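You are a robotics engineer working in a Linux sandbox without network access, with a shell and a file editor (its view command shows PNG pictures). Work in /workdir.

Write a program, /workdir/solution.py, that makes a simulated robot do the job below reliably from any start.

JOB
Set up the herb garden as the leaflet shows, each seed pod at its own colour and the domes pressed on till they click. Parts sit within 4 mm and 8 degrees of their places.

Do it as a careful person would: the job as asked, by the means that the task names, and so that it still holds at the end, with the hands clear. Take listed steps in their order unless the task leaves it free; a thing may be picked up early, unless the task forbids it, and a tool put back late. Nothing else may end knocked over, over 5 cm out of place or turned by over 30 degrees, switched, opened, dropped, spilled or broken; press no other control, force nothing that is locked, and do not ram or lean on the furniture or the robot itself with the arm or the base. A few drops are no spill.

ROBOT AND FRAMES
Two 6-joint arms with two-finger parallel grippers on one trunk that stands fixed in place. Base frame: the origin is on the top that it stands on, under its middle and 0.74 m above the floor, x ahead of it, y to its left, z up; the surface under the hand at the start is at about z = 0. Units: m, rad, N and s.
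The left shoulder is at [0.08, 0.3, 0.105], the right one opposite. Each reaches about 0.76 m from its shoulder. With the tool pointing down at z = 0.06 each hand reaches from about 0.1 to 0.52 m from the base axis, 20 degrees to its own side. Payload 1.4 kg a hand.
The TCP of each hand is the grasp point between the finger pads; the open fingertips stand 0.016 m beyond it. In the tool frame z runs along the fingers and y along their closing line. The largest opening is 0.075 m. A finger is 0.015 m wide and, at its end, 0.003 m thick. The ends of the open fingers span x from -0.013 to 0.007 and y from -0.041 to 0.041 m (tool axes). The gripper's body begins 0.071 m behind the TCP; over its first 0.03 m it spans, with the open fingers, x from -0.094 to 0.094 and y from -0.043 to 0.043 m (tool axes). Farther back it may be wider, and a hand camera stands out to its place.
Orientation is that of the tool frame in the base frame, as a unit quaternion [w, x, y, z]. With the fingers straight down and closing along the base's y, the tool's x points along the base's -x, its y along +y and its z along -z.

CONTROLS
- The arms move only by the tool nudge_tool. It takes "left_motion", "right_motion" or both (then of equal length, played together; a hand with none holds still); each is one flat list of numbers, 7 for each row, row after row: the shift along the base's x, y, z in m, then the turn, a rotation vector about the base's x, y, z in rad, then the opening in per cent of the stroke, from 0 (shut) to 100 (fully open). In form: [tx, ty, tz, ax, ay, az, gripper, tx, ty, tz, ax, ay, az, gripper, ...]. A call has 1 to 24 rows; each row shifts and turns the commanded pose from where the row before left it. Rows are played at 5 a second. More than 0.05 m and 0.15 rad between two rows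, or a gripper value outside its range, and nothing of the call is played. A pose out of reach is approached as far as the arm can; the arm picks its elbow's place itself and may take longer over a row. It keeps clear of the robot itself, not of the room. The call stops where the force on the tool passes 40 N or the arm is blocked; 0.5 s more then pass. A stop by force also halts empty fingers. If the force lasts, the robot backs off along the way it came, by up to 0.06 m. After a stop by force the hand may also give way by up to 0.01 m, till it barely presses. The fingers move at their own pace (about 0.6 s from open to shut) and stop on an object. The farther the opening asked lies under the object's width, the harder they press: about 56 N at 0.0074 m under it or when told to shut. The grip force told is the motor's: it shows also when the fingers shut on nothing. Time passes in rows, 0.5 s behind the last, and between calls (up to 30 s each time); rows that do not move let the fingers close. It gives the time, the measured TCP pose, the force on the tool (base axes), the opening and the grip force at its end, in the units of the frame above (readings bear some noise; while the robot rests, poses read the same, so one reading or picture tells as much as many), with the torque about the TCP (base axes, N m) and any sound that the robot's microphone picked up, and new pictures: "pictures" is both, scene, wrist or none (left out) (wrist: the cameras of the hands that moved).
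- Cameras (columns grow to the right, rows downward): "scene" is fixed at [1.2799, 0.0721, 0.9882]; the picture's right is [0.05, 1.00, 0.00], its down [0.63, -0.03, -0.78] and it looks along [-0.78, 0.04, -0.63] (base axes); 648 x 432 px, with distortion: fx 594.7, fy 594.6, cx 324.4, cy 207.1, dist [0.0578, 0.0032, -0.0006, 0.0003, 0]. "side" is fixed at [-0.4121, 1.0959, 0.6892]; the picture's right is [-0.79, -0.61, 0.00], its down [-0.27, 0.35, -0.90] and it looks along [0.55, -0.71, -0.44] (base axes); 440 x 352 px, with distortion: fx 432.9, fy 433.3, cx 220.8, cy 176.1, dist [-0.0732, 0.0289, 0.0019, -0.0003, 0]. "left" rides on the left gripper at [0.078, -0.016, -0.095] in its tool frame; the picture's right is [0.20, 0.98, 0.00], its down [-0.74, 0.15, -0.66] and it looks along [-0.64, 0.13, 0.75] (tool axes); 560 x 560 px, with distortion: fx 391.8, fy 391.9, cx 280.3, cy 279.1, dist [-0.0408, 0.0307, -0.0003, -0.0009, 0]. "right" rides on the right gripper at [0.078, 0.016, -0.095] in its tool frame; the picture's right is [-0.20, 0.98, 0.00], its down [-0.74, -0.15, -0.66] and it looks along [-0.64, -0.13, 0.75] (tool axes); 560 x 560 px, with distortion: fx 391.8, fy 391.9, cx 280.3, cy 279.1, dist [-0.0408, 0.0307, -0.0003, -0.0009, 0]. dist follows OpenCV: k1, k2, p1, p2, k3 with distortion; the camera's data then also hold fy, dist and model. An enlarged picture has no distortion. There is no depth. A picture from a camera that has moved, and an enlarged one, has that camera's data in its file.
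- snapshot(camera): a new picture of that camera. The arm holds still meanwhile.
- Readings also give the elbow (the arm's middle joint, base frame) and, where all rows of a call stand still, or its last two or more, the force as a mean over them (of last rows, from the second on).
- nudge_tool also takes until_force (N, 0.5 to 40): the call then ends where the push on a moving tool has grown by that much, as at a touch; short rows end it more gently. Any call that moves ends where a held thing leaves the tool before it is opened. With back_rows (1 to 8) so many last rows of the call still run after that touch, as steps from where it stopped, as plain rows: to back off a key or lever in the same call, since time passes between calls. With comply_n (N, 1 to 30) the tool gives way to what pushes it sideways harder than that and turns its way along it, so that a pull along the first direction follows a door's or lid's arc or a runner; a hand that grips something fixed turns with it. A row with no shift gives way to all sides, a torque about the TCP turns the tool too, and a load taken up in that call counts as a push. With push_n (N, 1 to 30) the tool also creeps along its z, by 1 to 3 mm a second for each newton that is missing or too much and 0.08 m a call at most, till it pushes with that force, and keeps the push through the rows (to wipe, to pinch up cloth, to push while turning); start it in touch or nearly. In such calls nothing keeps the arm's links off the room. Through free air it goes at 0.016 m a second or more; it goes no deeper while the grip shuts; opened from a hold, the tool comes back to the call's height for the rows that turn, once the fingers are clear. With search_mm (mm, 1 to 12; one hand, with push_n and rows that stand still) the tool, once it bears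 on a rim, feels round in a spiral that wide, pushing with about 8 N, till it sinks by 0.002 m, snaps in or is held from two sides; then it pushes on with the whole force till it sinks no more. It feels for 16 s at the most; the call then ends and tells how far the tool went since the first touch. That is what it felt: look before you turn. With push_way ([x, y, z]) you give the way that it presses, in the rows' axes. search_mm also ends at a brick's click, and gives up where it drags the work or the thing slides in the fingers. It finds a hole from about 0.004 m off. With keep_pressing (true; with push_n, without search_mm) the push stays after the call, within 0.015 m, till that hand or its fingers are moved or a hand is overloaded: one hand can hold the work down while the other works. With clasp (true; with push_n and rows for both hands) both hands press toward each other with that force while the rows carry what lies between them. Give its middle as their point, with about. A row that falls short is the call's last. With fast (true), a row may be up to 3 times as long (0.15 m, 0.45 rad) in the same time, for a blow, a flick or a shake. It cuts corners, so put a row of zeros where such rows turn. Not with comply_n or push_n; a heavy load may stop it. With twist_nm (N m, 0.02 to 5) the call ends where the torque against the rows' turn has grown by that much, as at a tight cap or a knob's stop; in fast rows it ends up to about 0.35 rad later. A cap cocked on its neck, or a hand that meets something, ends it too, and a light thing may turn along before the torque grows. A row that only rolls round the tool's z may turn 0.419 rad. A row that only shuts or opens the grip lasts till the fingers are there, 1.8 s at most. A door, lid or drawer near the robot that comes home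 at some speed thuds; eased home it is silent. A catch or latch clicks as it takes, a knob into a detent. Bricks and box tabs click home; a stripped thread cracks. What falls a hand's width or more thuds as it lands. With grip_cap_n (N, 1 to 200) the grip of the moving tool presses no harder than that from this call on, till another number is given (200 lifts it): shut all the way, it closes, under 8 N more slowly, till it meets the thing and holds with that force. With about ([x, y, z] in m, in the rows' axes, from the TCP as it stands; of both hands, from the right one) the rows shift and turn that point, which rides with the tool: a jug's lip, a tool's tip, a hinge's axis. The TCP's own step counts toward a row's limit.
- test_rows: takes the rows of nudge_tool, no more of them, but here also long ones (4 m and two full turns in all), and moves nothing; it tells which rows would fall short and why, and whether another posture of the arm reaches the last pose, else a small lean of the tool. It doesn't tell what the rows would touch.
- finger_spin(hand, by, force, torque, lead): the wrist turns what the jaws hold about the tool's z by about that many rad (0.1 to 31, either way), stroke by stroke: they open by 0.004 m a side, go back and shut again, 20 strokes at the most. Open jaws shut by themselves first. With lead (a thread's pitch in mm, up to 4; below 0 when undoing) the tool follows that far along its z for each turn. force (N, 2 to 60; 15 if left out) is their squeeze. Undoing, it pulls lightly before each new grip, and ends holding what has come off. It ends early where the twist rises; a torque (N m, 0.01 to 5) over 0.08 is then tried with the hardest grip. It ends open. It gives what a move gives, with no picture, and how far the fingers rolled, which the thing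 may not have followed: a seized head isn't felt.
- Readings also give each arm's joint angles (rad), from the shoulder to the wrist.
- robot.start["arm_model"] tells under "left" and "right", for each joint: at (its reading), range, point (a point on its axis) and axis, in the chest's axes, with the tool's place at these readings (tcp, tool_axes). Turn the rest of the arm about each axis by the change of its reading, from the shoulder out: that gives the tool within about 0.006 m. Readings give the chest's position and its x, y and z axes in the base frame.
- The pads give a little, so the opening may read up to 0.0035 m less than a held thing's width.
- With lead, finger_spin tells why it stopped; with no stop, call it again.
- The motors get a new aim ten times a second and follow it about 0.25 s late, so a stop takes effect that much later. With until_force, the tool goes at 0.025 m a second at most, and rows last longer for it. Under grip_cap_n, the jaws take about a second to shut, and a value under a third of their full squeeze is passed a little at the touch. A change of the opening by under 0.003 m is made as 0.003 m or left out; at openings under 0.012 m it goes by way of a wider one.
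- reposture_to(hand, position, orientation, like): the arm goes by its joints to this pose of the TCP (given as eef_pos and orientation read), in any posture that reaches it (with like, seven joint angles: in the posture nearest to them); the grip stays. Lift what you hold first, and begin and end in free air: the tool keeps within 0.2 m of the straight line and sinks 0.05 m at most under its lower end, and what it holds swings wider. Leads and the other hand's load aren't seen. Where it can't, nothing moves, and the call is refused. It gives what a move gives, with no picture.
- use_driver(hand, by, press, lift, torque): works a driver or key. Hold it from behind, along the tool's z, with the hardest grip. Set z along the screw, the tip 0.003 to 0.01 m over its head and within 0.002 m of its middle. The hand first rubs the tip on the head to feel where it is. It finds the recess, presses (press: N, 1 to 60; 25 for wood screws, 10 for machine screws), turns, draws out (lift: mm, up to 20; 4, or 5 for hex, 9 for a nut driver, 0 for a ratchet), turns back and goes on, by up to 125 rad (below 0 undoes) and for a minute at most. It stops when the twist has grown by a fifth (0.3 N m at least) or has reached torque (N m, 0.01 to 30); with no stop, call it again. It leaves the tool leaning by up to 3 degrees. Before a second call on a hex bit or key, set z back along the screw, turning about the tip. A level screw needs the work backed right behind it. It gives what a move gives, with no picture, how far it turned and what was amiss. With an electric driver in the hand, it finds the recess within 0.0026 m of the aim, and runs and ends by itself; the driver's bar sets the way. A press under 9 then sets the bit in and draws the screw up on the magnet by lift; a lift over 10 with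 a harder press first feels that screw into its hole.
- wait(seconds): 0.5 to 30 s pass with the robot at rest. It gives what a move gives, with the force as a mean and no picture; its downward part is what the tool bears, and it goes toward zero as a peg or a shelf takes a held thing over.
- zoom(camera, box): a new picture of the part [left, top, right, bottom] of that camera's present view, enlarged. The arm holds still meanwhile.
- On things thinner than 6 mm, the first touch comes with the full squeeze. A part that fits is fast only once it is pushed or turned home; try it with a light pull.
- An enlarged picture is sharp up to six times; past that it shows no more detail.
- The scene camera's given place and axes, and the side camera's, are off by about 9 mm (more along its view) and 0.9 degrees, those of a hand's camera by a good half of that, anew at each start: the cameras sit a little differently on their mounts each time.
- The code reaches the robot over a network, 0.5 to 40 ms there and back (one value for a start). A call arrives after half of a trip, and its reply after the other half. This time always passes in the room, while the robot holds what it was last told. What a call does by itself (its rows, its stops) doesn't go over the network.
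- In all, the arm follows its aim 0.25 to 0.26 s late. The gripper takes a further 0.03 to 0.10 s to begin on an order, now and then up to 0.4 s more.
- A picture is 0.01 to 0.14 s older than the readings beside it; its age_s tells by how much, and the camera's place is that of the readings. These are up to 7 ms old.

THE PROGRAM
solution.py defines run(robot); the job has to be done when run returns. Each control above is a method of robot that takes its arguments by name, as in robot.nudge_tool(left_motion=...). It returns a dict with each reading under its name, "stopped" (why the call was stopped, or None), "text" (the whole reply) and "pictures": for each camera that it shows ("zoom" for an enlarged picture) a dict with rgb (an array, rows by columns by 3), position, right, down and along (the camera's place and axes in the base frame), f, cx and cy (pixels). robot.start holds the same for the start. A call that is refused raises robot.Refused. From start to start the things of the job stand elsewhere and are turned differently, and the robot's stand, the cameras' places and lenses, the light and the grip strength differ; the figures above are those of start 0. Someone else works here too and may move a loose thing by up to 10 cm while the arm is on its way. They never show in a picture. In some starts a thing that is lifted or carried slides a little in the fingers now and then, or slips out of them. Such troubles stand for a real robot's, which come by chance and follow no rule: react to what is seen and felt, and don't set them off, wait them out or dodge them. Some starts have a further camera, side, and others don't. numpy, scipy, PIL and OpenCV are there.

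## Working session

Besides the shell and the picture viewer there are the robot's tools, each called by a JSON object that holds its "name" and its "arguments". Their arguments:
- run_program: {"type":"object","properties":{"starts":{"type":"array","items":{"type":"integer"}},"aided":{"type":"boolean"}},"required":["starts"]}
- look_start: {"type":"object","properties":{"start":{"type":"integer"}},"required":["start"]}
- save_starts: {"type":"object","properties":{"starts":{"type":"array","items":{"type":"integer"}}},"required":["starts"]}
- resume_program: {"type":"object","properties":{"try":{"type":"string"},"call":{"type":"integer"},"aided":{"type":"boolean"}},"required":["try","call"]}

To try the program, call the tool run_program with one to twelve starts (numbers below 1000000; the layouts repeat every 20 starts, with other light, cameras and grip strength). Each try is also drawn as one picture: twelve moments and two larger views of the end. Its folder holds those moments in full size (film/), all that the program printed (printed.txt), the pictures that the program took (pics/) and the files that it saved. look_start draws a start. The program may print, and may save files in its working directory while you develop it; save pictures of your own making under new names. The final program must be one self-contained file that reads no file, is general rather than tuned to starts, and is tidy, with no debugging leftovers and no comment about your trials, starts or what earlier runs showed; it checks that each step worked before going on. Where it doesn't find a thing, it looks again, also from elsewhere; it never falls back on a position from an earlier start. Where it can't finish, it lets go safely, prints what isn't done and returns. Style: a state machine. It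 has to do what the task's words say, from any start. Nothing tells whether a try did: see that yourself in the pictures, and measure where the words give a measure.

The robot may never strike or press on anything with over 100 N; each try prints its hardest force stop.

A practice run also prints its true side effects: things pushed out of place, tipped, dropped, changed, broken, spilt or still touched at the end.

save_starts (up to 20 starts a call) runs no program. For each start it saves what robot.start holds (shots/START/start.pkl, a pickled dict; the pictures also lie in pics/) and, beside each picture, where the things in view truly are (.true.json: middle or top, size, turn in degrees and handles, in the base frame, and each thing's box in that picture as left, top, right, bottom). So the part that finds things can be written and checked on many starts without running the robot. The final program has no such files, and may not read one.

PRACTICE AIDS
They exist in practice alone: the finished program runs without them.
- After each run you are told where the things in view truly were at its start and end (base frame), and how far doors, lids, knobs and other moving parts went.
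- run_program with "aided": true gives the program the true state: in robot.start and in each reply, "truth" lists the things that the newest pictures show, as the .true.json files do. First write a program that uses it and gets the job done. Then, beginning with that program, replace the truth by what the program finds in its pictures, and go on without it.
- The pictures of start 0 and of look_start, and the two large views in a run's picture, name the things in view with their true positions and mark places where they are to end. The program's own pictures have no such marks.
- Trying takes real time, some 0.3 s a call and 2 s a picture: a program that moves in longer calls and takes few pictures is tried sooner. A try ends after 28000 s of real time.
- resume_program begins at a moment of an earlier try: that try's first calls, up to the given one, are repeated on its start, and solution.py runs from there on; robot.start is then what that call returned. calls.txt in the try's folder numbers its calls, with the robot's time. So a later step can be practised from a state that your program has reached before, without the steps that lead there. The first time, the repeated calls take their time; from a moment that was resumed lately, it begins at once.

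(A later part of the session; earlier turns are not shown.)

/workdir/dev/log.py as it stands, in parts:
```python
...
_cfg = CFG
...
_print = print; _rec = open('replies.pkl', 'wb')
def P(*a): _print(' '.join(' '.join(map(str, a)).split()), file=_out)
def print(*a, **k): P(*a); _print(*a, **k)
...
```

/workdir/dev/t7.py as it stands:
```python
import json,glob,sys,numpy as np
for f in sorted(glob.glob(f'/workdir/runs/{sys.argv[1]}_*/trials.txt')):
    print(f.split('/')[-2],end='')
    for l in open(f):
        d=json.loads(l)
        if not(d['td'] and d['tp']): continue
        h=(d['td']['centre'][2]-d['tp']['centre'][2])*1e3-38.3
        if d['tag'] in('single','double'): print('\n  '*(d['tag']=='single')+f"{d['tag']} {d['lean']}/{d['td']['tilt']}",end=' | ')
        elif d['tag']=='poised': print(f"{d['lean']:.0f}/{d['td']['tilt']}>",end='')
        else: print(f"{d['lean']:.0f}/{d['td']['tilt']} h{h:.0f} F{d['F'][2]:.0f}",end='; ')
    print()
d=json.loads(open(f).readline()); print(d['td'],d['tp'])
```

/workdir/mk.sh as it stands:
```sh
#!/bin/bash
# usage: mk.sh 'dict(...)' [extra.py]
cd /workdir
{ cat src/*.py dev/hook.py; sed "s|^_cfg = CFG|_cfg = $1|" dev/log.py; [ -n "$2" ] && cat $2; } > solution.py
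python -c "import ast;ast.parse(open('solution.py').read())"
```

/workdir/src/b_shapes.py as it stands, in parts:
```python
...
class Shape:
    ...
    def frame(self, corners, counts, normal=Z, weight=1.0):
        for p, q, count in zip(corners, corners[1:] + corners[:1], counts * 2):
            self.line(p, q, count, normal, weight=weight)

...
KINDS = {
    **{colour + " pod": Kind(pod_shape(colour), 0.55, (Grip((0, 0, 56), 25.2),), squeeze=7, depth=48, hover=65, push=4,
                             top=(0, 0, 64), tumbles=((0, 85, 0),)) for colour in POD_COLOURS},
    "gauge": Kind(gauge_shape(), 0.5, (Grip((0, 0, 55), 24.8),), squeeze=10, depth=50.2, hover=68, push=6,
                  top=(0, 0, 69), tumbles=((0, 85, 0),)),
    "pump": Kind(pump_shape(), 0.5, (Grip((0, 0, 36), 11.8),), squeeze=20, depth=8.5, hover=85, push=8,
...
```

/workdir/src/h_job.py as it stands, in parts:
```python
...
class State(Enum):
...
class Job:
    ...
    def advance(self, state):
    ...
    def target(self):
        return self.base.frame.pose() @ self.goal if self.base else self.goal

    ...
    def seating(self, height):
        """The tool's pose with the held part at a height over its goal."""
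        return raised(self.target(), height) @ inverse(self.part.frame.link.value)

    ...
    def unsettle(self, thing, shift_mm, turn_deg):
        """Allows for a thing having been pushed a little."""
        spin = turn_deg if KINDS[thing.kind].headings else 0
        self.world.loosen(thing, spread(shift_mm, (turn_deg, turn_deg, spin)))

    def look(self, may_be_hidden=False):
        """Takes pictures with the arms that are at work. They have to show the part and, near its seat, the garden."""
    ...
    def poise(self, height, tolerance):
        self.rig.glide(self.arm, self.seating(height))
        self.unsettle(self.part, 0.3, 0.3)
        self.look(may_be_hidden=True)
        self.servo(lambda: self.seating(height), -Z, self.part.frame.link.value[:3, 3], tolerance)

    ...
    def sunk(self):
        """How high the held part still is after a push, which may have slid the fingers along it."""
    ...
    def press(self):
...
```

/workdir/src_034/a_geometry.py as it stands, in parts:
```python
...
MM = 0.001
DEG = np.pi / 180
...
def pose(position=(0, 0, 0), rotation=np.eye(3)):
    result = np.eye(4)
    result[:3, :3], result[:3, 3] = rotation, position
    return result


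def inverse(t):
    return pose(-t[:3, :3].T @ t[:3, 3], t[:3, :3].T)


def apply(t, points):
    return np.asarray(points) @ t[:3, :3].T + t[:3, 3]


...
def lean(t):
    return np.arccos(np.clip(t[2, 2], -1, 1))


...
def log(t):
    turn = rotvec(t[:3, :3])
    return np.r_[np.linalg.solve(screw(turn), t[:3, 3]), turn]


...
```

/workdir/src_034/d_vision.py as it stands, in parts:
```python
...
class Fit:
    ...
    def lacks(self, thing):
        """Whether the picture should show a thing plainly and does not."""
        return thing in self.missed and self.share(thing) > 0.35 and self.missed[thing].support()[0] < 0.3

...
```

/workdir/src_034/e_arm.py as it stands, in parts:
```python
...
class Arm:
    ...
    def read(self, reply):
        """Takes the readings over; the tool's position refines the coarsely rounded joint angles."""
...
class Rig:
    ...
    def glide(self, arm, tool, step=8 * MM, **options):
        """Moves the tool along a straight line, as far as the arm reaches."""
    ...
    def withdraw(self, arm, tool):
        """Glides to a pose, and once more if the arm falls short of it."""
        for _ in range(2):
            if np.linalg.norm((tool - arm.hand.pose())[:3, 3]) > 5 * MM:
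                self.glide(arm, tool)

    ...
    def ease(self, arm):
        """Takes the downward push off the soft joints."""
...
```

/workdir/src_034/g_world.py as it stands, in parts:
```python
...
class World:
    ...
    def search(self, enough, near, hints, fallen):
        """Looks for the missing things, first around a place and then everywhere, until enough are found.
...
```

```bash
cd /workdir && cat dev/hook.py dev/log.py; cat dev/sum.py dev/domes.py; python dev/domes.py 034 dome | cut -c1-260 | head -60
```

```text
# ===== development hooks =====
import pickle, sys, types, time, os
np.set_printoptions(precision=1, suppress=True, linewidth=190)
U6 = np.array([1e3] * 3 + [57.3] * 3)
_m = sys.modules['sol'] = types.ModuleType('sol')
for _k, _v in list(globals().items()):
    if isinstance(_v, type) and _v.__module__ == Rig.__module__ and _k != 'Rig':
        setattr(_m, _k, _v); _v.__module__ = 'sol'
_m.Rig = Rig; Rig.__module__ = 'sol'
View.__getstate__ = lambda s: {**s.__dict__, 'maps': {}, 'tones': None, 'rgb': s.rgb if s.camera else s.rgb.shape}
def _setstate(s, d):
    s.__dict__.update(d); s.rgb = np.zeros(s.rgb, np.uint8) if isinstance(s.rgb, tuple) else s.rgb; View.__init__(s, dict(rgb=s.rgb, f=s.focal[0], fy=s.focal[1], cx=s.centre[0], cy=s.centre[1], dist=s.distortion), s.camera, getattr(s, 'balance', np.ones(3)), s.robot_solids)
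View.__setstate__ = _setstate
Rig.__getstate__ = lambda s: {**s.__dict__, 'robot': None, 'reply': {k: v for k, v in s.reply.items() if k != 'pictures'}}
class Spy:
    def __init__(s, robot, n=0): s.r, s.n, s.start, s.Refused = robot, n, robot.start, robot.Refused
    def __getattr__(s, name):
        def call(**kw):
            r = getattr(s.r, name)(**kw); s.n += 1
            if name not in ('snapshot', 'zoom'):
                extra = [l for l in r['text'].split('\n') if not l.startswith(('left_', 'right_', 'time', 'chest')) and 'joints allow' not in l]
                if extra or r['stopped']: print('   !!', s.n, r['stopped'], extra, {k: v for k, v in r.items() if not k.startswith(('left_', 'right_', 'time', 'chest', 'text', 'pictures', 'stopped', 'truth')) and 'joints allow' not in k})
            return r
        return call
# ===== logging wrapper =====
import json
_cfg = CFG
def _hm(T): return np.r_[T[:3, 3] * 1e3, rotvec(T[:3, :3]) / DEG]
def _rep(fit, wanted=()):
    return ' '.join(f"{'' if g is fit.seen else '!'}{t.kind.split()[0]}:{s.support()[0]*100:.0f}/{s.share*10:.0f}{'' if s.support()[1] > .3 else 'c%.0f' % (s.support()[1]*100)}" for g in (fit.seen, fit.missed) for t, s in g.items() if t in wanted or not wanted)
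def _draw(fit):
    im = fit.view.rgb.copy()
    for group, c in ((fit.seen, (0, 255, 0)), (fit.missed, (255, 0, 0))):
        for s in group.values():
            for u, n in zip(s.pixels, s.normals):
                t = n[::-1] * [1, -1] * 1.2; cv2.line(im, tuple(((u - t) * 16).round().astype(int)), tuple(((u + t) * 16).round().astype(int)), c, 1, cv2.LINE_AA, 4)
    return im[::-1, ::-1] if im.shape[0] == im.shape[1] else im
_out = open('log.txt', 'w', buffering=1)
_print = print; _rec = open('replies.pkl', 'wb')
def P(*a): _print(' '.join(' '.join(map(str, a)).split()), file=_out)
def print(*a, **k): P(*a); _print(*a, **k)
class Spy2(Spy):
    def __getattr__(s, name):
        def call(**kw):
            try: r = getattr(s.r, name)(**kw)
            except s.Refused as e: P('REFUSED', name, e); raise
            s.n += 1
            if r.get('truth'): s.__dict__['truth'] = r['truth']
            pickle.dump((s.n, name, {**r, 'pictures': {k: {**v, 'rgb': None} for k, v in (r.get('pictures') or {}).items()}}), _rec); _rec.flush()
            extra = [l for l in r['text'].split('\n') if l and not l.startswith(('left_', 'right_', 'time', 'chest')) and 'joints allow' not in l and 'stops so far' not in l]
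            if name not in ('snapshot', 'zoom'):
                opts = {k: v for k, v in kw.items() if not k.endswith('motion')}
                a = 'left' if 'left_motion' in kw else 'right'
                if extra or r['stopped'] or opts: P('#%d' % s.n, ' '.join(f'{k[:6]}={v}' for k, v in opts.items() if k != 'push_way'), ('!! ' if extra else '') + ' '.join(extra)[:160], 'F', np.array(r[a + '_wrist_force']).round().astype(int), 'w %.1f g %.0f' % (r[a + '_width'] * 1e3, r[a + '_grip_force']), 'z %.1f' % (r[a + '_eef_pos'][2] * 1e3))
            elif r.get('heard'): P('#%d' % s.n, '!! heard', r['heard'])
            return r
        return call
_observe = World.observe
def _obs(self, view, *wanted):
    fit = _observe(self, view, *wanted); j = _job[0]; n = self.rig.robot.n; msg = ''
    try:
        if j.part and j.part in self.things and j.plan and j.step and j.step.base and wanted:
            hand = inverse(j.arm.hand.pose()) @ j.part.frame.pose() @ j.plan.tool
            seat = inverse(j.target()) @ j.part.frame.pose()
            msg = 'hand ' + str(_hm(hand)) + (' seat ' + str(_hm(seat)) if np.hypot(*seat[:2, 3]) < .03 else '')
    except Exception as e: msg = repr(e)
    P('@%d' % n, _rep(fit, wanted), msg)
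    if _cfg.get('draw'): cv2.imwrite(f'o{n:04d}.jpg', _draw(fit)[:, :, ::-1], [cv2.IMWRITE_JPEG_QUALITY, 85])
    return fit
World.observe = _obs
_adopt = World.adopt
def _ad(self, thing, parent, local, first, views, resting=None):
    r = _adopt(self, thing, parent, local, first, views, resting)
    if r and _job[0].steps[0].part:
        P('adopt', thing.kind, 'scan' if resting else 'hint', _hm(thing.frame.pose()).round())
        if _cfg.get('draw'):
            st = self.belief.state(); cv2.imwrite(f'a{self.rig.robot.n:04d}_{thing.kind[:4]}.jpg', _draw(self.fit(first, [thing]))[:, :, ::-1]); self.belief.restore(st)
    return r
World.adopt = _ad
_settle = Rig.settle
def _set(self, arm, tool, onward, point, tolerance):
    F = Rig.follow; ms = []
    def f(s, *a, **k):
        r = F(s, *a, **k); ms.append(np.linalg.norm(np.cross(apply(arm.hand.pose(), point) - apply(tool, point), onward)) * 1e3); return r
    Rig.follow = f
    try: _settle(self, arm, tool, onward, point, tolerance)
    finally: Rig.follow = F; P('settle', np.array(ms))
Rig.settle = _set
_send = Rig.send; _mot = open('mot.txt', 'w', buffering=1)
def _sd(self, arm, commands, **o):
    q0, c0 = arm.joints, arm.command
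    try: return _send(self, arm, commands, **o)
    finally: _print(json.dumps(dict(n=self.robot.n, arm=arm.name, by=' '.join(sys._getframe(k).f_code.co_name for k in (3, 4)), o=list(o), q0=q0.round(5).tolist(), c0=c0.round(5).tolist(), c=np.round(commands, 5).tolist(), q=arm.joints.round(5).tolist(), way=arm.way.tolist(), F=arm.force.tolist(), held=arm.held and arm.held.kind, stop=bool(self.reply['stopped']))), file=_mot)
Rig.send = _sd
_job = [None]
def run(robot):
    if _cfg.get('load'):
        job, state, n = pickle.load(open(_cfg['load'], 'rb')); job.rig.robot = Spy2(robot, n); state = State[state]
        for a, b in zip(job.steps, leaflet()): a.seat = b.seat
        for t in job.world.everything: t.shape = KINDS[t.kind].shape
        for a in job.rig.arms: q = a.joints; a.read(robot.start); a.command = a.command + a.joints - q
    else:
        job, state = Job(Spy2(robot)), State.SURVEY
    if _cfg.get('only'): job.steps = [s for s in job.steps if s.kind in _cfg['only']]
    _job[0] = job; t0 = time.time()
    if 'extra' in globals() and extra(job): return
    while state is not State.DONE:
        n = job.rig.robot.n
        P(f"{state.name} n={n} t={job.rig.reply['time']:.0f} {job.step.kind if state is not State.CHOOSE else ''}", f'!! {type(job.trouble).__name__} {[a.kind for a in job.trouble.args if isinstance(a, Thing)]}' if state is State.RECOVER else '')
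        if state.name in _cfg.get('save', ('CHOOSE',)):
            tr, job.trouble = job.trouble, job.trouble and type(job.trouble)(*job.trouble.args)
            pickle.dump((job, state.name, n), open(f'j{n:04d}_{state.name}.pkl', 'wb'))
        if _cfg.get('stop') and state is State.CHOOSE and sum(s.part is not None for s in job.steps) >= _cfg['stop']: state = State.FINISH
        if _cfg.get('limit') and job.step.setbacks >= _cfg['limit'] and not job.arm.held: state = State.FINISH
        before = state; state = job.advance(state)
        if before is State.SURVEY: P(' | '.join(f"{t.kind} {np.r_[t.frame.pose()[:3, 3] * 1e3, heading(t.frame.pose()) / DEG].round().astype(int)}" for t in job.world.things))
        if state is State.REACH:
            a, b = job.part.frame.pose() @ job.plan.tool, job.plan.goal @ job.plan.tool
            P(f"plan {job.arm.name} {'' if job.base else 'STAGE'} cost {job.plan.cost:.1f} tilt {np.arccos(-a[2,2])/DEG:.0f} az {np.arctan2(-a[1,0],-a[0,0])/DEG:.0f}>{np.arctan2(-b[1,0],-b[0,0])/DEG:.0f} {job.plan.grip.point} from {(job.part.frame.pose()[:3,3]*1e3).round()}")
    P('labels', job.world.label_votes.round().astype(int).tolist())
    P('real', round(time.time() - t0))
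import sys,glob,re,collections
for f in sorted(glob.glob(f'/workdir/runs/{sys.argv[1]}*/log.txt'),key=lambda f:int(re.search(r'start(\d+)',f)[1])):
    out=[];cur=None;seq=''
    def flush():
        if cur and seq not in('RGCAIrk','RGCAIrkPk'): out.append(f'{cur}@{n0}:{seq}')
    for l in open(f):
        m=re.match(r'([A-Z_]+) n=(\d+) t=\d+ ?([^!\n]*)(!! (\w+) (.*))?',l)
        if not m or m[1] in('CHOOSE','SURVEY','FINISH'): continue
        k=m[3].strip()
        if k!=cur or (m[1]=='REACH' and re.search(r'Irk(Pk)*$',seq) and k in('pot','dome')): flush(); cur,seq,n0=k,'',m[2]
        seq+=dict(REACH='R',GRASP='G',CARRY='C',ALIGN='A',INSERT='I',SLIP_ON='I',RELEASE='r',CHECK='k',PRESS='P',FIND='f').get(m[1]) or f"[{m[5]}{re.sub(r'[^a-z]','',m[6])}]"
    flush(); T=open(f).read()
    print(f.split('/')[-2],' '.join(out),'|',(re.findall(r'(Not done.*|set up)',T) or ['??'])[0])
import sys,glob,re
for f in sorted(glob.glob(f'/workdir/runs/{sys.argv[1]}*/log.txt')):
    st=k='';o=''
    for l in open(f):
        m=re.match(r'([A-Z_]+) n=(\d+) t=\d+ ?([^!\n]*)',l)
        if m:
            st,k=m[1].replace('SLIP_ON','INSERT'),m[3].strip()
            if k==sys.argv[2] and st in('REACH','INSERT','CHECK','PRESS','RECOVER'): o+={'REACH':f'\n   @{m[2]}','INSERT':' I','CHECK':' k','PRESS':' P','RECOVER':' !!'}[st]
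        elif k==sys.argv[2] and st in('INSERT','CHECK','PRESS'):
            m=re.search(r'seat \[(.*)\]',l)
            if m and st!='PRESS':
                v=list(map(float,m[1].split())); o+=' %.0f/%.1f/%.0f°'%(v[2],(v[0]**2+v[1]**2)**.5,(v[3]**2+v[4]**2)**.5)+('?' if '!'+k.split()[0] in l else '')
            m=re.search(r'push_n=(\d+)',l)
            if m: o+=f' {m[1]}N'+('*' if 'snap' in l else '')
    print(f.split('/')[-2],o)
034_start122 
   @397 I 4N 9/0.1/2° 10/0.9/1° 16/0.1/0° 4N 6/0.6/4° k 8/2.3/10° 9/2.4/11°
   @438 I 4N* -2/0.1/1° k
   @468 I 4N* -2/2.2/3° k
   @494 I 4N 1/1.7/3° k 2/0.8/1° P 10N 16N* k
   @537 I 4N -1/1.4/2° k -0/1.5/1° P 10N 16N 21N* k
034_start125 
   @427 I 4N 0/0.3/1° k 1/0.6/1° P 10N 16N 21N* k
   @466 I 4N -0/1.1/2° k 1/0.9/1° P 10N 16N 21N* k
   @512 I 4N -0/2.6/2° k 0/1.3/1° P 10N 16N* k
   @557 I 4N 1/2.9/4° k 1/1.7/3° P 10N 16N* k
034_start126 
   @395 I 4N 1/1.3/1° k 2/1.8/1° P 10N* k
   @433 I 4N 7/0.2/11° k 7/2.0/16° 7/1.5/15°
   @461 I 4N 1/8.1/1° k 4/3.8/7° 4/1.6/16°
   @497 I 4N 2/3.0/3° k 1/0.9/1° P 10N 16N* k
   @552 I 4N 0/2.0/4° k 1/3.0/3° P 10N 16N* k
   @597 I 4N 1/7.1/9° k 1/6.1/9° 2/1.7/19°
   @632 I 4N 1/2.6/3° k 1/1.3/2° P 10N 16N 21N* k
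034_start131 
   @414 I 4N -0/1.5/2° k 2/1.7/1° P 10N 16N* k
   @455 I 4N 0/0.4/5° k 2/3.7/1° P 10N 16N* k
   @505 !!
   @515 I 4N 8/8.4/10° 6/4.9/0° 12/6.9/1°? !! I 5N k 0/1.4/0°
   @571 I 4N 8/14.7/8° 17/7.5/2°? !! !! k 1/16.2/0°
   @604 I 4N -15/0.5/6° k -12/2.0/5° -12/2.3/5° -12/2.4/5°
   @643 !! k 2/1.9/1° P 10N 16N* k
   @669 I 4N 1/1.3/2° k 2/0.5/1° P 10N 16N* k
034_start132 
   @408 I 4N -0/2.5/5° k 1/0.5/3° P 10N 16N* k
   @452 I 4N 1/1.3/1° k 1/0.6/1° P 10N 16N* k
   @498 I 4N -1/3.4/5° k 1/1.4/3° P 10N 16N 21N* k
   @549 I 4N -1/3.2/2° k 0/1.6/1° P 10N 16N* k
034_start133 
   @385 I 4N -1/1.4/1° k 1/0.1/0° P 10N 16N* k
   @426 I 4N 0/0.9/1° k 1/2.1/0° P 10N 16N* k
   @468 I 4N 1/2.1/4° k 2/1.1/1° P 10N 16N 21N* k
   @508 I 4N -0/6.8/7° k 1/0.2/0° P 10N 16N* k
```

```bash
cd /workdir && ls runs/036_start112 | grep -v '^o0' | head -30; cat runs/036_start112/printed.txt | head; for f in runs/*/log.txt; do awk -v f=$f '/^GRASP/{k=$4} /grip_c=/{ if(k=="dome") print f, $2, $(NF-5),$(NF-4),$(NF-3),$(NF-2); k=""}' $f; done | awk '{print $2}' | sort | uniq -c; python dev/t7.py 036; python - <<'E'
import json,glob
for f in sorted(glob.glob('/workdir/shots/0/*.true.json')+glob.glob('/workdir/shots/0/pics/*.true.json'))[:1]:
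    T=json.load(open(f)); T=T['things'] if isinstance(T,dict) else T
    for t in T: print({k:v for k,v in t.items() if k!='box'})
E
```

```text
calls.txt
film
film.png
log.txt
mot.txt
pics
printed.txt
replies.pkl
solution.py
trials.txt
The herb garden is set up.
     83 grip_c=10
     33 grip_c=7
     61 grip_c=8
036_start112
  single 0.3/1 | double 3.4/1 | 0/3>0/4 h9 F9; 1/2>1/4 h9 F3; 0/4>1/4 h11 F8; 0/3>1/4 h10 F3; 0/3>0/3 h10 F7; 1/5>1/4 h10 F6; 1/5>1/4 h11 F4; 0/3>6/3 h6 F2; 
036_start147
  single 0.1/1 | double 4.4/1 | 0/4>1/4 h9 F3; 1/3>4/4 h9 F1; 0/3>5/4 h8 F2; 0/4>1/4 h14 F5; 0/4>1/4 h9 F4; 1/5>2/4 h11 F6; 1/4>2/4 h11 F9; 0/3>1/3 h10 F7; 1/5>1/4 h13 F8; 0/3>1/5 h9 F7; 
  single 0.2/1 | double 0.3/1 | 0/1>0/1 h10 F3; 1/3>1/3 h12 F10; 16/5>6/11 h8 F2; 1/6>4/5 h14 F7; 5/5>1/2 h11 F4; 4/4>1/2 h12 F4; 0/4>4/4 h9 F4; 1/2>1/2 h9 F7; 1/0>2/1 h7 F1; 6/9>4/4 h14 F2; 
036_start150
  single 0.3/0 | double 3.2/0 | 0/2>1/2 h4 F0; 1/2>4/2 h8 F1; 1/3>4/3 h8 F2; 0/3>1/3 h9 F2; 0/2>4/3 h8 F2; 3/2>2/3 h10 F5; 0/2>1/3 h10 F2; 1/2>2/2 h8 F2; 0/2>1/3 h13 F5; 1/3>1/3 h9 F2; 
  single 0.3/2 | double 11.4/2 | 4/3>0/2 h10 F2; 3/2>3/4 h11 F2; 12/11>0/1 h12 F9; 0/4>5/3 h7 F2; 0/4>2/4 h13 F4; 3/4>1/2 h12 F4; 3/1>10/4 h8 F-3; 0/1>1/2 h10 F7; 0/1>0/1 h12 F5; 4/1>2/4 h9 F3; 
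036_start155
  single 0.1/1 | double 0.2/1 | 0/2>1/1 h12 F9; 4/4>2/3 h9 F2; 1/4>2/4 h9 F2; 0/3>2/4 h11 F4; 0/3>1/3 h11 F9; 1/3>1/3 h9 F3; 1/3>1/3 h11 F4; 0/2>1/3 h10 F4; 0/2>0/2 h10 F9; 1/3>2/3 h12 F5; 
  single 0.4/2 | double 0.3/2 | 3/2>3/3 h9 F3; 0/1>1/1 h11 F10; 3/5>2/2 h8 F3; 2/3>1/3 h13 F-2; 2/3>2/4 h14 F7; 0/5>2/5 h3 F4; 3/5>1/2 h9 F1; 0/1>1/2 h12 F4; 0/1>1/2 h5 F2; 0/2>0/2 h10 F2; 
{'name': 'pod dome', 'centre': [0.28, 0.253, 0.114], 'size': [0.048, 0.048, 0.042], 'yaw': -29.0, 'tilt': 1, 'foot_top_z': [0.092, 0.136]} {'name': 'net pot', 'centre': [0.282, 0.253, 0.059], 'size': [0.048, 0.046, 0.058], 'yaw': -80.0, 'tilt': 0, 'foot_top_z': [0.03, 0.088]}
{'name': 'herb garden tank', 'centre': [0.32, 0.151, 0.053], 'size': [0.266, 0.143, 0.105], 'yaw': -92.0, 'tilt': 0, 'foot_top_z': [0.0, 0.105]}
{'name': 'water pump', 'centre': [0.463, -0.06, 0.043], 'size': [0.04, 0.03, 0.054], 'yaw': -90.0, 'tilt': 0, 'foot_top_z': [0.016, 0.07]}
{'name': 'growing deck', 'centre': [0.314, 0.4, 0.03], 'size': [0.257, 0.106, 0.028], 'yaw': -1.0, 'tilt': 0, 'foot_top_z': [0.016, 0.044]}
{'name': 'water gauge', 'centre': [0.463, -0.15, 0.039], 'size': [0.025, 0.025, 0.069], 'yaw': -90.0, 'tilt': 0, 'foot_top_z': [0.004, 0.073]}
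{'name': 'net pot', 'centre': [0.385, -0.042, 0.033], 'size': [0.048, 0.046, 0.058], 'yaw': -90.0, 'tilt': 0, 'foot_top_z': [0.004, 0.062]}
{'name': 'basil seed pod', 'centre': [0.309, -0.166, 0.036], 'size': [0.024, 0.023, 0.064], 'yaw': -90.0, 'tilt': 0, 'foot_top_z': [0.004, 0.068]}
{'name': 'net pot', 'centre': [0.385, -0.104, 0.033], 'size': [0.048, 0.046, 0.058], 'yaw': -90.0, 'tilt': 0, 'foot_top_z': [0.004, 0.062]}
{'name': 'thyme seed pod', 'centre': [0.309, -0.042, 0.036], 'size': [0.024, 0.023, 0.064], 'yaw': -90.0, 'tilt': 0, 'foot_top_z': [0.004, 0.068]}
{'name': 'net pot', 'centre': [0.385, -0.166, 0.033], 'size': [0.048, 0.046, 0.058], 'yaw': -90.0, 'tilt': 0, 'foot_top_z': [0.004, 0.062]}
{'name': 'dill seed pod', 'centre': [0.309, -0.228, 0.036], 'size': [0.024, 0.023, 0.064], 'yaw': -90.0, 'tilt': 0, 'foot_top_z': [0.004, 0.068]}
{'name': 'net pot', 'centre': [0.385, -0.228, 0.033], 'size': [0.048, 0.046, 0.058], 'yaw': -90.0, 'tilt': 0, 'foot_top_z': [0.004, 0.062]}
{'name': 'chive seed pod', 'centre': [0.309, -0.104, 0.036], 'size': [0.024, 0.023, 0.064], 'yaw': -90.0, 'tilt': 0, 'foot_top_z': [0.004, 0.068]}
{'name': 'lamp post', 'centre': [0.463, -0.228, 0.077], 'size': [0.024, 0.014, 0.145], 'yaw': -90.0, 'tilt': 0, 'foot_top_z': [0.004, 0.149]}
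{'name': 'grow lamp', 'centre': [0.316, 0.534, 0.033], 'size': [0.236, 0.125, 0.034], 'yaw': 179.0, 'tilt': 0, 'foot_top_z': [0.016, 0.05]}
{'name': 'pod dome', 'centre': [0.235, -0.042, 0.037], 'size': [0.048, 0.048, 0.042], 'yaw': -90.0, 'tilt': 0, 'foot_top_z': [0.016, 0.058]}
{'name': 'pod dome', 'centre': [0.235, -0.104, 0.037], 'size': [0.048, 0.048, 0.042], 'yaw': -90.0, 'tilt': 0, 'foot_top_z': [0.016, 0.058]}
```

```bash
cd /workdir && sed -n 1,200p dev/x8.py | head -90; echo ------; sed -n 1,200p dev/x9.py | head -90
```

```text
def extra(job):
    s = job.steps
    job.steps = [s[0], s[2], s[4], s[6], s[12], s[14]]
    state = State.SURVEY
    order = (15, 0) if int(abs(job.rig.arms[0].joints).sum() * 1e3) % 2 else (0, 15)
    for dome, phase in zip((s[12], s[14]), order):
        KINDS['dome'].squeeze = 3; KINDS['dome'].grips = (Grip((0, 0, 9), 48, tuple(range(phase, 360, 30))),)
        while not (state is State.SLIP_ON and job.step is dome):
            P(state.name, job.rig.robot.n); state = job.advance(state)
            if state is State.DONE: break
        if state is State.DONE: break
        arm, rig, part, goal = job.arm, job.rig, job.part, job.goal
        gone = False
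        for cap in (2, 7):
            rig.open_to(arm, 0, cap)
            for rep, yaw, name in itertools.product(range(2), (0, 15), ('plain', 'hook')):
                job.goal = goal @ pose(rotation=rot(Z, yaw * DEG)); l0 = part.frame.link.value
                job.poise(17 * MM, 0.9 * MM)
                fit = job.look(True)
                if fit.lacks(job.base): P('POT GONE'); gone = True; break
                e = log(inverse(job.target()) @ part.frame.pose()) * U6
                if name == 'hook': job.hook((-1) ** rep)
                rig.lower(arm, job.seating(4 * MM))
                h = job.sunk() * 1e3; d = log(inverse(l0) @ part.frame.link.value) * U6
                P('TRIAL', name, 'phase', phase, 'cap', cap, 'yaw', '%.0f' % (heading(inverse(job.base.frame.pose()) @ part.frame.pose()) / DEG % 30), 'h %.1f' % h, 'Fz %.0f' % arm.force[2], 'w %.1f' % (arm.width * 1e3), 'g %.0f' % rig.reply[arm.name + '_grip_force'], 'e %.1f' % np.hypot(*e[:2]), 'slide %.1f %.1f' % (np.linalg.norm(d[:3]), np.linalg.norm(d[3:])))
                rig.ease(arm)
                off = log(inverse(job.grasping(0)) @ arm.hand.pose())
                if h < 6 and (np.linalg.norm(off[:3]) > 4.5 * MM or np.linalg.norm(off[3:]) > 7 * DEG):
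                    arm.held = None; part.frame.hang_on(job.base.frame); job.unsettle(part, 1, 1.5)
                    rig.open_to(arm, job.plan.grip.width * MM + PLAY); job.look(True)
                    job.servo(lambda: job.grasping(0), job.grasping(0)[:3, 2], PAD, 2 * MM)
                    KINDS['dome'].squeeze = cap; job.grasp()
                rig.withdraw(arm, job.seating(19 * MM)); job.unsettle(part, 1, 1.5)
            if gone: break
        state = State.SLIP_ON
        state = job.advance(state)
    while state is not State.DONE:
        P(state.name, job.rig.robot.n); state = job.advance(state)
    return True
------


def extra(job):
    s = job.steps
    job.steps = [s[0], s[2], s[4], s[6], s[12], s[14]]
    state = State.SURVEY
    for dome in (s[12], s[14]):
        while not (state is State.SLIP_ON and job.step is dome):
            P(state.name, job.rig.robot.n); state = job.advance(state)
            if state is State.DONE: break
        if state is State.DONE: break
        arm, rig, part, goal = job.arm, job.rig, job.part, job.goal
        def across(): return unit((inverse(job.target()) @ arm.hand.pose())[:3, 1] * [1, 1, 0])
        def tool(e, h, tilt=0, a=X): return job.target() @ pose((e + h * Z) * MM, rot(np.cross(Z, a), tilt * DEG)) @ inverse(l0)
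        def seek(e, side):
            rig.lower(arm, tool(e, 12)); rig.play(arm, [arm.command] * 6, push_n=4, push_way=[0., 0., -1.], search_mm=3); arm.command = arm.joints
        def hook(e, side):
            a = side * across(); H = ((1, 17, 2), (3, 21, 14), (3, 17, 14), (3, 14, 14), (-3, 14, 14), (-4, 11.5, 8), (-4, 8.5, 2), (-2, 5.5, 0), (0, 4, 0))
            rows = [row for p, q in zip(H, H[1:]) for row in np.linspace(p, q, 4)[1:]]
            n = rig.robot.n; job.lead([tool(e + a * x, h, t, a) for x, h, t in rows]); P('hook calls', rig.robot.n - n)
            rig.lower(arm, tool(0 * e, 4))
        def rosette(e, side):
            tools = [tool(e + rot(Z, k * 0.6) @ X * 2.4 * np.sin(k * np.pi / 3), 14 - 6.5 * k / 42) for k in range(43)]
            job.lead(tools); rig.lower(arm, tool(0 * e, 4))
        def nudge(e, side):
            a = side * across()
            rig.lower(arm, tool(e + 2.5 * a, 12))
            arm.held = None; part.frame.hang_on(job.base.frame)
            rig.open_to(arm, 54 * MM)
            job.lead([tool(e + a * x, 12) for x in (1, -1, -3, -5, -6, -6, -4, -2, 0, 2, 4, 5, 5, 3, 1, 0)])
            rig.open_to(arm, 62 * MM)
            part.frame.put(job.base.frame, job.goal @ pose(5 * MM * Z), spread((1.2, 1.2, 4), (5, 5, 0)))
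        gone = False
        try:
          for k, f in enumerate([nudge, seek, hook, rosette] * 3):
            job.poise(17 * MM, 0.9 * MM); l0 = part.frame.link.value
            fit = job.look(True)
            if fit.lacks(job.base): P('POT GONE'); gone = True; break
            e = rot(Z, RANDOM.uniform(0, 7)) @ X * 1.0
            rig.settle(arm, tool(e, 17), -Z, l0[:3, 3], .5 * MM); c = rig.clicks
            f(e, (-1) ** (k // 4)); F = arm.force[2]
            if arm.held: h = job.sunk() * 1e3; d = log(inverse(l0) @ part.frame.link.value) * U6
            else: job.look(True); job.look(True); h = job.height() * 1e3; d = np.zeros(6)
            P('TRIAL', f.__name__, 'h %.1f' % h, 'lean %.0f' % (job.step.misfit(part)[2] / DEG), 'Fz %.0f' % F, 'w %.1f' % (arm.width * 1e3), 'g %.0f' % rig.reply[arm.name + '_grip_force'], 'slide %.1f %.1f' % (np.linalg.norm(d[:3]), np.linalg.norm(d[3:])), 'click' * (rig.clicks > c))
            if rig.clicks > c: dome.clicked = True; break
            rig.ease(arm)
            off = log(inverse(job.grasping(0)) @ arm.hand.pose())
            if not arm.held or (h < 6 and (np.linalg.norm(off[:3]) > 4.5 * MM or np.linalg.norm(off[3:]) > 7 * DEG)):
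                arm.held = None; part.frame.hang_on(job.base.frame); job.unsettle(part, 1, 1.5)
                rig.open_to(arm, job.plan.grip.width * MM + PLAY); job.look(True)
                level = lambda: job.target() @ pose(max(job.height(), 0) * Z) @ job.plan.tool
                job.servo(level, level()[:3, 2], PAD, 2 * MM)
                part.frame.hang_on(arm.hand); rig.open_to(arm, 0, 7); job.unsettle(part, 1.5, 1.5 if h < 6 else 5); job.look(True); arm.held = part
            rig.withdraw(arm, job.seating(19 * MM)); job.unsettle(part, 1, 1.5)
          state = State.RELEASE if dome.clicked else State.SLIP_ON
        except Trouble as t:
          P('BENCH TROUBLE', repr(t)); job.trouble = t; state = State.RECOVER
        state = job.advance(state)
    while state is not State.DONE:
        P(state.name, job.rig.robot.n); state = job.advance(state)
        if job.step.setbacks > 3 and not job.arm.held and state is not State.DONE: state = job.advance(State.FINISH)
    return True
```

```bash
cd /workdir && for r in runs/035_* runs/034_*; do grep -m1 "^REACH.*dome" $r/log.txt | sed "s|^|$r |"; done; ls runs/035_start140/*.pkl | tr '\n' ' '; sed -n 1,3p runs/035_start140/calls.txt; grep -n "^ *4[0-2][0-9]\b" runs/035_start140/calls.txt | head -5; python dev/domes.py 035 dome | cut -c1-250
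```

```text
runs/035_start140 REACH n=394 t=643 dome
runs/035_start147 REACH n=381 t=601 dome
runs/035_start149 REACH n=381 t=637 dome
runs/035_start150 REACH n=385 t=623 dome
runs/035_start155 REACH n=407 t=678 dome
runs/034_start122 REACH n=397 t=669 dome
runs/034_start125 REACH n=427 t=683 dome
runs/034_start126 REACH n=395 t=639 dome
runs/034_start131 REACH n=414 t=672 dome
runs/034_start132 REACH n=408 t=672 dome
runs/034_start133 REACH n=385 t=636 dome
runs/035_start140/j0037_CHOOSE.pkl runs/035_start140/j0072_CHOOSE.pkl runs/035_start140/j0105_CHOOSE.pkl runs/035_start140/j0138_CHOOSE.pkl runs/035_start140/j0170_CHOOSE.pkl runs/035_start140/j0186_CHOOSE.pkl runs/035_start140/j0216_CHOOSE.pkl runs/035_start140/j0246_CHOOSE.pkl runs/035_start140/j0279_CHOOSE.pkl runs/035_start140/j0307_CHOOSE.pkl runs/035_start140/j0332_CHOOSE.pkl runs/035_start140/j0361_CHOOSE.pkl runs/035_start140/j0394_CHOOSE.pkl runs/035_start140/j0446_CHOOSE.pkl runs/035_start140/j0488_CHOOSE.pkl runs/035_start140/j0531_CHOOSE.pkl runs/035_start140/j0582_CHOOSE.pkl runs/035_start140/j0610_CHOOSE.pkl runs/035_start140/j0648_CHOOSE.pkl runs/035_start140/j0676_CHOOSE.pkl runs/035_start140/j0732_CHOOSE.pkl runs/035_start140/replies.pkl 1 2.4 s nudge_tool
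2 5.3 s nudge_tool
3 5.3 s snapshot
400:400 651.9 s snapshot
401:401 652.8 s nudge_tool
402:402 655.5 s nudge_tool
403:403 655.5 s snapshot
404:404 656.9 s nudge_tool
035_start140 
   @394 I 8/0.4/1° 12/1.1/1° 15/0.6/2° 18/0.2/0° 5/0.7/0° 4N k 2/0.3/1° P 10N 16N 21N* k
   @446 I 5/0.1/0° 4N k 2/0.6/1° P 10N 16N* k
   @488 I 2/0.3/1° 4N k 2/0.5/1° P 10N 16N* k
   @531 I 4/0.1/0° 4N k 2/0.6/1° P 10N 16N* k
035_start143 
035_start147 
   @381 I 10/0.7/1° 16/1.1/0° 17/1.9/0° 17/0.4/0° 8/0.9/3° 14/1.3/2° 18/1.4/0° 17/1.0/0° 4N k 2/0.8/1° P 10N 16N* k
   @441 I 10/2.0/1° 15/2.9/1° 17/0.9/0° 18/1.1/0° 16/0.1/0° 8/0.4/1° 14/1.8/0° 16/0.6/1° 4N k 2/1.3/1° P 10N 16N 21N* k
   @509 I 10/1.0/0° 17/0.6/0° 10/1.2/0° 10/0.6/2° 18/1.4/0° 18/0.7/0° 4N k 7/0.8/13° 7/1.5/13°
   @555 I 9/1.3/1° 10/0.2/1° 15/0.8/0° 9/0.9/1° 13/3.1/1° 19/0.5/0° 4N k 1/1.3/5° P 10N 16N 21N 26N k 0/2.1/13° 4/2.8/16°
   @647 I 9/1.4/2° 15/1.1/0° 16/1.3/0° 16/0.4/0° 11/4.2/1° 15/4.9/1° 17/2.0/0° 19/0.8/2° 18/0.9/1° 4N k -2/0.5/2° 0/0.5/1° P 10N 16N* k
   @726 I 10/1.1/1° 22/2.7/0° 16/0.6/0° 9/1.7/1° 15/2.7/0° 16/0.1/0° 4N k 6/1.2/8° 7/1.7/14°
   @776 !! !! k 1/16.4/0°
   @815 !!
   @833 I 4/0.9/0° 4N k -2/0.5/1° P 10N 16N k -3/7.6/2° -3/7.2/1°
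   @877 I 1/0.9/0° 4N k -2/1.1/1° P 10N 16N k -3/4.5/3° -2/3.8/1° P 10N 16N 21N 26N k -3/8.4/2° -4/7.2/0°
   @944 I 4/0.4/1° 4N k -2/0.9/1° P 10N 16N k -2/10.1/1° -3/9.3/1°
   @991 I 2/1.7/0° 4N k -2/5.3/1° P 10N 16N 21N k -3/8.0/1° -4/7.4/1°
   @1041 I 4/0.6/0° 4N k -3/1.4/1° P 10N 16N k -2/7.4/2° -3/6.8/1°
   @1094 I 4/1.0/0° 4N k -2/0.6/1° P 10N 16N 21N k -4/5.6/2° -4/4.8/1° P 10N 16N 21N 26N k -4/6.6/1° -4/6.2/1°
035_start149 
   @381 I 4/0.3/1° 4N k 3/0.5/0° P 10N 16N* k
   @416 I 5/0.3/0° 4N k 2/0.4/2° P 10N* k
   @454 I 1/0.3/1° 4N k 2/0.5/1° P 10N 16N* k
   @496 I 10/0.5/1° 20/0.8/0° 16/1.0/1° 10/0.4/1° 18/2.3/1° 16/0.3/0° 4N k 5/0.8/12° 7/0.3/14°
   @548 I 5/0.6/0° 4N k 2/0.7/1° P 10N 16N* k
035_start150 
   @385 I 9/0.1/1° 17/0.4/1° 9/0.2/1° 12/1.5/1° 18/1.2/0° 15/1.6/0° 17/0.4/0° 4N k 0/0.5/1° P 10N 16N 21N 26N k 6/1.1/14° 6/1.1/15°
   @457 I 8/2.4/5° 14/0.2/1° 9/2.8/1° 11/0.4/1° 15/3.4/0° 16/0.5/0° 4N k 5/1.9/3° P 10N 16N 21N* k
   @522 I 1/0.9/1° 4N k 2/0.9/2° P 10N 16N 21N* k
   @562 I 3/0.4/0° 4N k 2/0.5/1° P 10N 16N* k
   @611 I 12/1.5/0° 13/1.3/0° 18/0.5/0° 4/0.9/0° 4N k 2/1.2/0° P 10N 16N* k
035_start155 
   @407 I 9/0.1/0° 14/1.7/2° 16/0.7/1° 9/0.1/1° 10/0.6/1° 17/0.7/0° 4N k 2/1.3/0° P 10N 16N 21N* k
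   @466 I 5/0.5/1° 4N k 2/0.8/1° P 10N 16N 21N* k
   @512 I 3/0.4/0° 4N k 2/0.7/1° P 10N 16N* k
   @562 I 4/1.4/0° 4N k 2/1.4/1° P 10N* k
```

```bash
cd /workdir && python - <<'E'
import re
s=open('dev/log.py').read()
s=s.replace("""    if _cfg.get('load'):
        job, state, n = pickle.load(open(_cfg['load'], 'rb'))""","""    if _cfg.get('load'):
        if isinstance(_cfg['load'], dict): _cfg['load'] = _cfg['load'][min(_cfg['load'], key=lambda t: abs(t - robot.start['time']))]
        job, state, n = pickle.load(open(_cfg['load'], 'rb'))""")
open('dev/log.py','w').write(s)
E
cat > dev/loads.py <<'E'
import sys,glob,re
out={}
for r in sys.argv[2:]:
    for d in glob.glob(f'/workdir/runs/{r}*'):
        m=re.search(r'^REACH n=(\d+) t=\d+ '+sys.argv[1],open(d+'/log.txt').read(),re.M)
        if m:
            t=float(next(l for l in open(d+'/calls.txt') if l.split()[0]==m[1]).split()[1]); out[t]=f'{d}/j{int(m[1]):04d}_CHOOSE.pkl'
print(out)
E
cat > dev/x11.py <<'E'


def truth_note(job, tr, tag, **more):
    T = job.rig.robot.__dict__.get('truth') or []
    T = T['things'] if isinstance(T, dict) else T
    d, p = job.part.frame.pose(), job.base.frame.pose()
    def near(name, at):
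        c = [t for t in T if t['name'] == name and np.linalg.norm(np.array(t['centre']) - at) < .03]
        return {k: c[0][k] for k in ('centre', 'yaw', 'tilt')} if c else None
    cd, cp = apply(d, 21 * MM * Z), apply(p, 29 * MM * Z)
    cam, rel = job.arm.camera.pose()[:3, 3], inverse(job.target()) @ d
    _print(json.dumps(dict(tag=tag, n=job.rig.robot.n, dome=job.steps.index(job.step), arm=job.arm.name, est=((cd - cp) * 1e3).round(2).tolist(), rim=((d - job.target())[:3, 3] * 1e3).round(2).tolist(), lean=round(lean(rel) / DEG, 1), up=d[:3, 2].round(4).tolist(),
          td=near('pod dome', cd), tp=near('net pot', cp), view=((cd - cam) * 1e3).round().tolist(), F=job.arm.force.tolist(), w=job.arm.width, g=job.rig.reply[job.arm.name + '_grip_force'], **more)), file=tr)


def extra(job):
    s = job.steps
    state = State.CHOOSE
    tr = open('trials.txt', 'w', buffering=1)
    for dome, squeeze in zip(s[12:16], (30, 16, 45, 22)):
        KINDS['dome'].squeeze = squeeze
        while not (state is State.SLIP_ON and job.step is dome):
            P(state.name, job.rig.robot.n); state = job.advance(state)
            if state is State.DONE: return True
        arm, rig, part, goal = job.arm, job.rig, job.part, job.goal
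        try:
            for k in range(6):
                if k: job.poise(17 * MM, 0.9 * MM)
                if job.look(True).lacks(job.base): P('POT GONE?')
                truth_note(job, tr, 'poised', k=k, sq=squeeze); c = rig.clicks
                rig.glide(arm, job.seating(0 * MM), step=4 * MM); h = job.sunk()
                truth_note(job, tr, 'lowered', k=k)
                if rig.clicks > c: dome.clicked = True; break
                if h > 6 * MM:
                    rig.press(arm, 10); h = job.sunk()
                    truth_note(job, tr, 'pressed', k=k)
                    if rig.clicks > c: dome.clicked = True; break
                rig.ease(arm); rig.withdraw(arm, job.seating(20 * MM)); job.unsettle(part, 0.5, 1)
            state = State.RELEASE if dome.clicked else State.ALIGN
        except Trouble as t:
            P('BENCH TROUBLE', repr(t)); job.trouble = t; state = State.RECOVER
        while dome.part is None and state is not State.DONE:
            P(state.name, job.rig.robot.n); state = job.advance(State.FINISH if job.step.setbacks > 3 else state)
    job.advance(State.FINISH)
    return True
E
cat > dev/t7.py <<'E'
import json,glob,sys,numpy as np
for f in sorted(glob.glob(f'/workdir/runs/{sys.argv[1]}_*/trials.txt')):
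    print(f.split('/')[-2],end='')
    for l in open(f):
        d=json.loads(l)
        if d['tag']=='poised' and d['k']==0: print(f"\n  sq{d.get('sq')} w{d['w']*1e3:.1f} g{d['g']:.0f} dyaw {d['td'] and d['tp'] and (d['td']['yaw']-d['tp']['yaw'])%360}:",end='')
        if not(d['td'] and d['tp']): print(' ?',end=''); continue
        o=(np.array(d['td']['centre'])-d['tp']['centre'])*1e3; h=o[2]-38.3
        v=np.array(d['view'][:2]); v/=np.linalg.norm(v); u=np.array([-v[1],v[0]])
        if d['tag']=='poised': print(f" |{o[:2]@v:+.1f},{o[:2]@u:+.1f} {d['td']['tilt']}°",end='')
        else: print(f" {d['tag'][0].upper()} h{h:.0f} {d['td']['tilt']}° F{d['F'][2]:.0f}",end='')
    print()
E
L=$(python dev/loads.py dome 035 034); echo $L; ./mk.sh "dict(draw=1,load=$L)" dev/x11.py
```

```text
{601.0: '/workdir/runs/035_start147/j0381_CHOOSE.pkl', 677.6: '/workdir/runs/035_start155/j0407_CHOOSE.pkl', 636.9: '/workdir/runs/035_start149/j0381_CHOOSE.pkl', 623.5: '/workdir/runs/035_start150/j0385_CHOOSE.pkl', 643.1: '/workdir/runs/035_start140/j0394_CHOOSE.pkl', 683.1: '/workdir/runs/034_start125/j0427_CHOOSE.pkl', 638.9: '/workdir/runs/034_start126/j0395_CHOOSE.pkl', 668.7: '/workdir/runs/034_start122/j0397_CHOOSE.pkl', 636.0: '/workdir/runs/034_start133/j0385_CHOOSE.pkl', 672.4: '/workdir/runs/034_start131/j0414_CHOOSE.pkl', 672.1: '/workdir/runs/034_start132/j0408_CHOOSE.pkl'}
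```

{"name": "resume_program", "arguments": {"try": "035_start147", "call": 381, "aided": true}}

```text
start 147: the program crashed; ended at 1295 s after 468 calls; force stops 0; side effects: none; picture: runs/037_start147/film.png
truly, at the start (base frame, m): herb garden tank middle [0.349, 0.16, 0.053], turned -90.0 degrees; water pump middle [0.463, -0.06, 0.043], turned -90.0 degrees; growing deck middle [0.325, 0.407, 0.03], turned 2.0 degrees; water gauge middle [0.463, -0.15, 0.039], turned -90.0 degrees; net pot middle [0.385, -0.042, 0.033], turned -90.0 degrees; basil seed pod middle [0.309, -0.166, 0.036], turned -90.0 degrees; net pot middle [0.385, -0.104, 0.033], turned -90.0 degrees; thyme seed pod middle [0.309, -0.042, 0.036], turned -90.0 degrees; net pot middle [0.385, -0.166, 0.033], turned -90.0 degrees; dill seed pod middle [0.309, -0.228, 0.036], turned -90.0 degrees; net pot middle [0.385, -0.228, 0.033], turned -90.0 degrees; chive seed pod middle [0.309, -0.104, 0.036], turned -90.0 degrees; lamp post middle [0.463, -0.228, 0.077], turned -90.0 degrees; grow lamp middle [0.32, 0.541, 0.033], turned -178.0 degrees; pod dome middle [0.235, -0.042, 0.037], turned -90.0 degrees; pod dome middle [0.235, -0.104, 0.037], turned -90.0 degrees
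truly, at the end (base frame, m): herb garden tank middle [0.349, 0.16, 0.053], turned -90.0 degrees; water pump middle [0.363, 0.223, 0.036], turned -90.0 degrees; growing deck middle [0.335, 0.16, 0.08], turned -90.0 degrees; water gauge middle [0.367, 0.075, 0.057], turned -74.0 degrees; net pot middle [0.32, 0.256, 0.059], turned -77.0 degrees; basil seed pod middle [0.319, 0.256, 0.066], turned -34.0 degrees; net pot middle [0.318, 0.192, 0.059], turned -80.0 degrees; thyme seed pod middle [0.318, 0.193, 0.066], turned -51.0 degrees; net pot middle [0.319, 0.127, 0.059], turned -52.0 degrees; dill seed pod middle [0.32, 0.127, 0.066], turned -39.0 degrees; net pot middle [0.318, 0.065, 0.059], turned -29.0 degrees; chive seed pod middle [0.318, 0.066, 0.066], turned -75.0 degrees; lamp post middle [0.463, -0.228, 0.077], turned -90.0 degrees; grow lamp middle [0.32, 0.542, 0.033], turned -178.0 degrees; pod dome middle [0.32, 0.256, 0.097], turned -21.0 degrees; pod dome middle [0.318, 0.192, 0.097], turned -62.0 degrees
Not done: dome, dome, post, lamp
Traceback (most recent call last):
  File "solution.py", line 2400, in run
    if 'extra' in globals() and extra(job): return
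                                ~~~~~^^^^^
  File "solution.py", line 2438, in extra
    P(state.name, job.rig.robot.n); state = job.advance(state)
                                            ~~~~~~~~~~~^^^^^^^
  File "solution.py", line 1886, in advance
    following = getattr(self, state.name.lower())()
                ~~~~~~~^^^^^^^^^^^^^^^^^^^^^^^^^^
AttributeError: 'Job' object has no attribute 'done'
```

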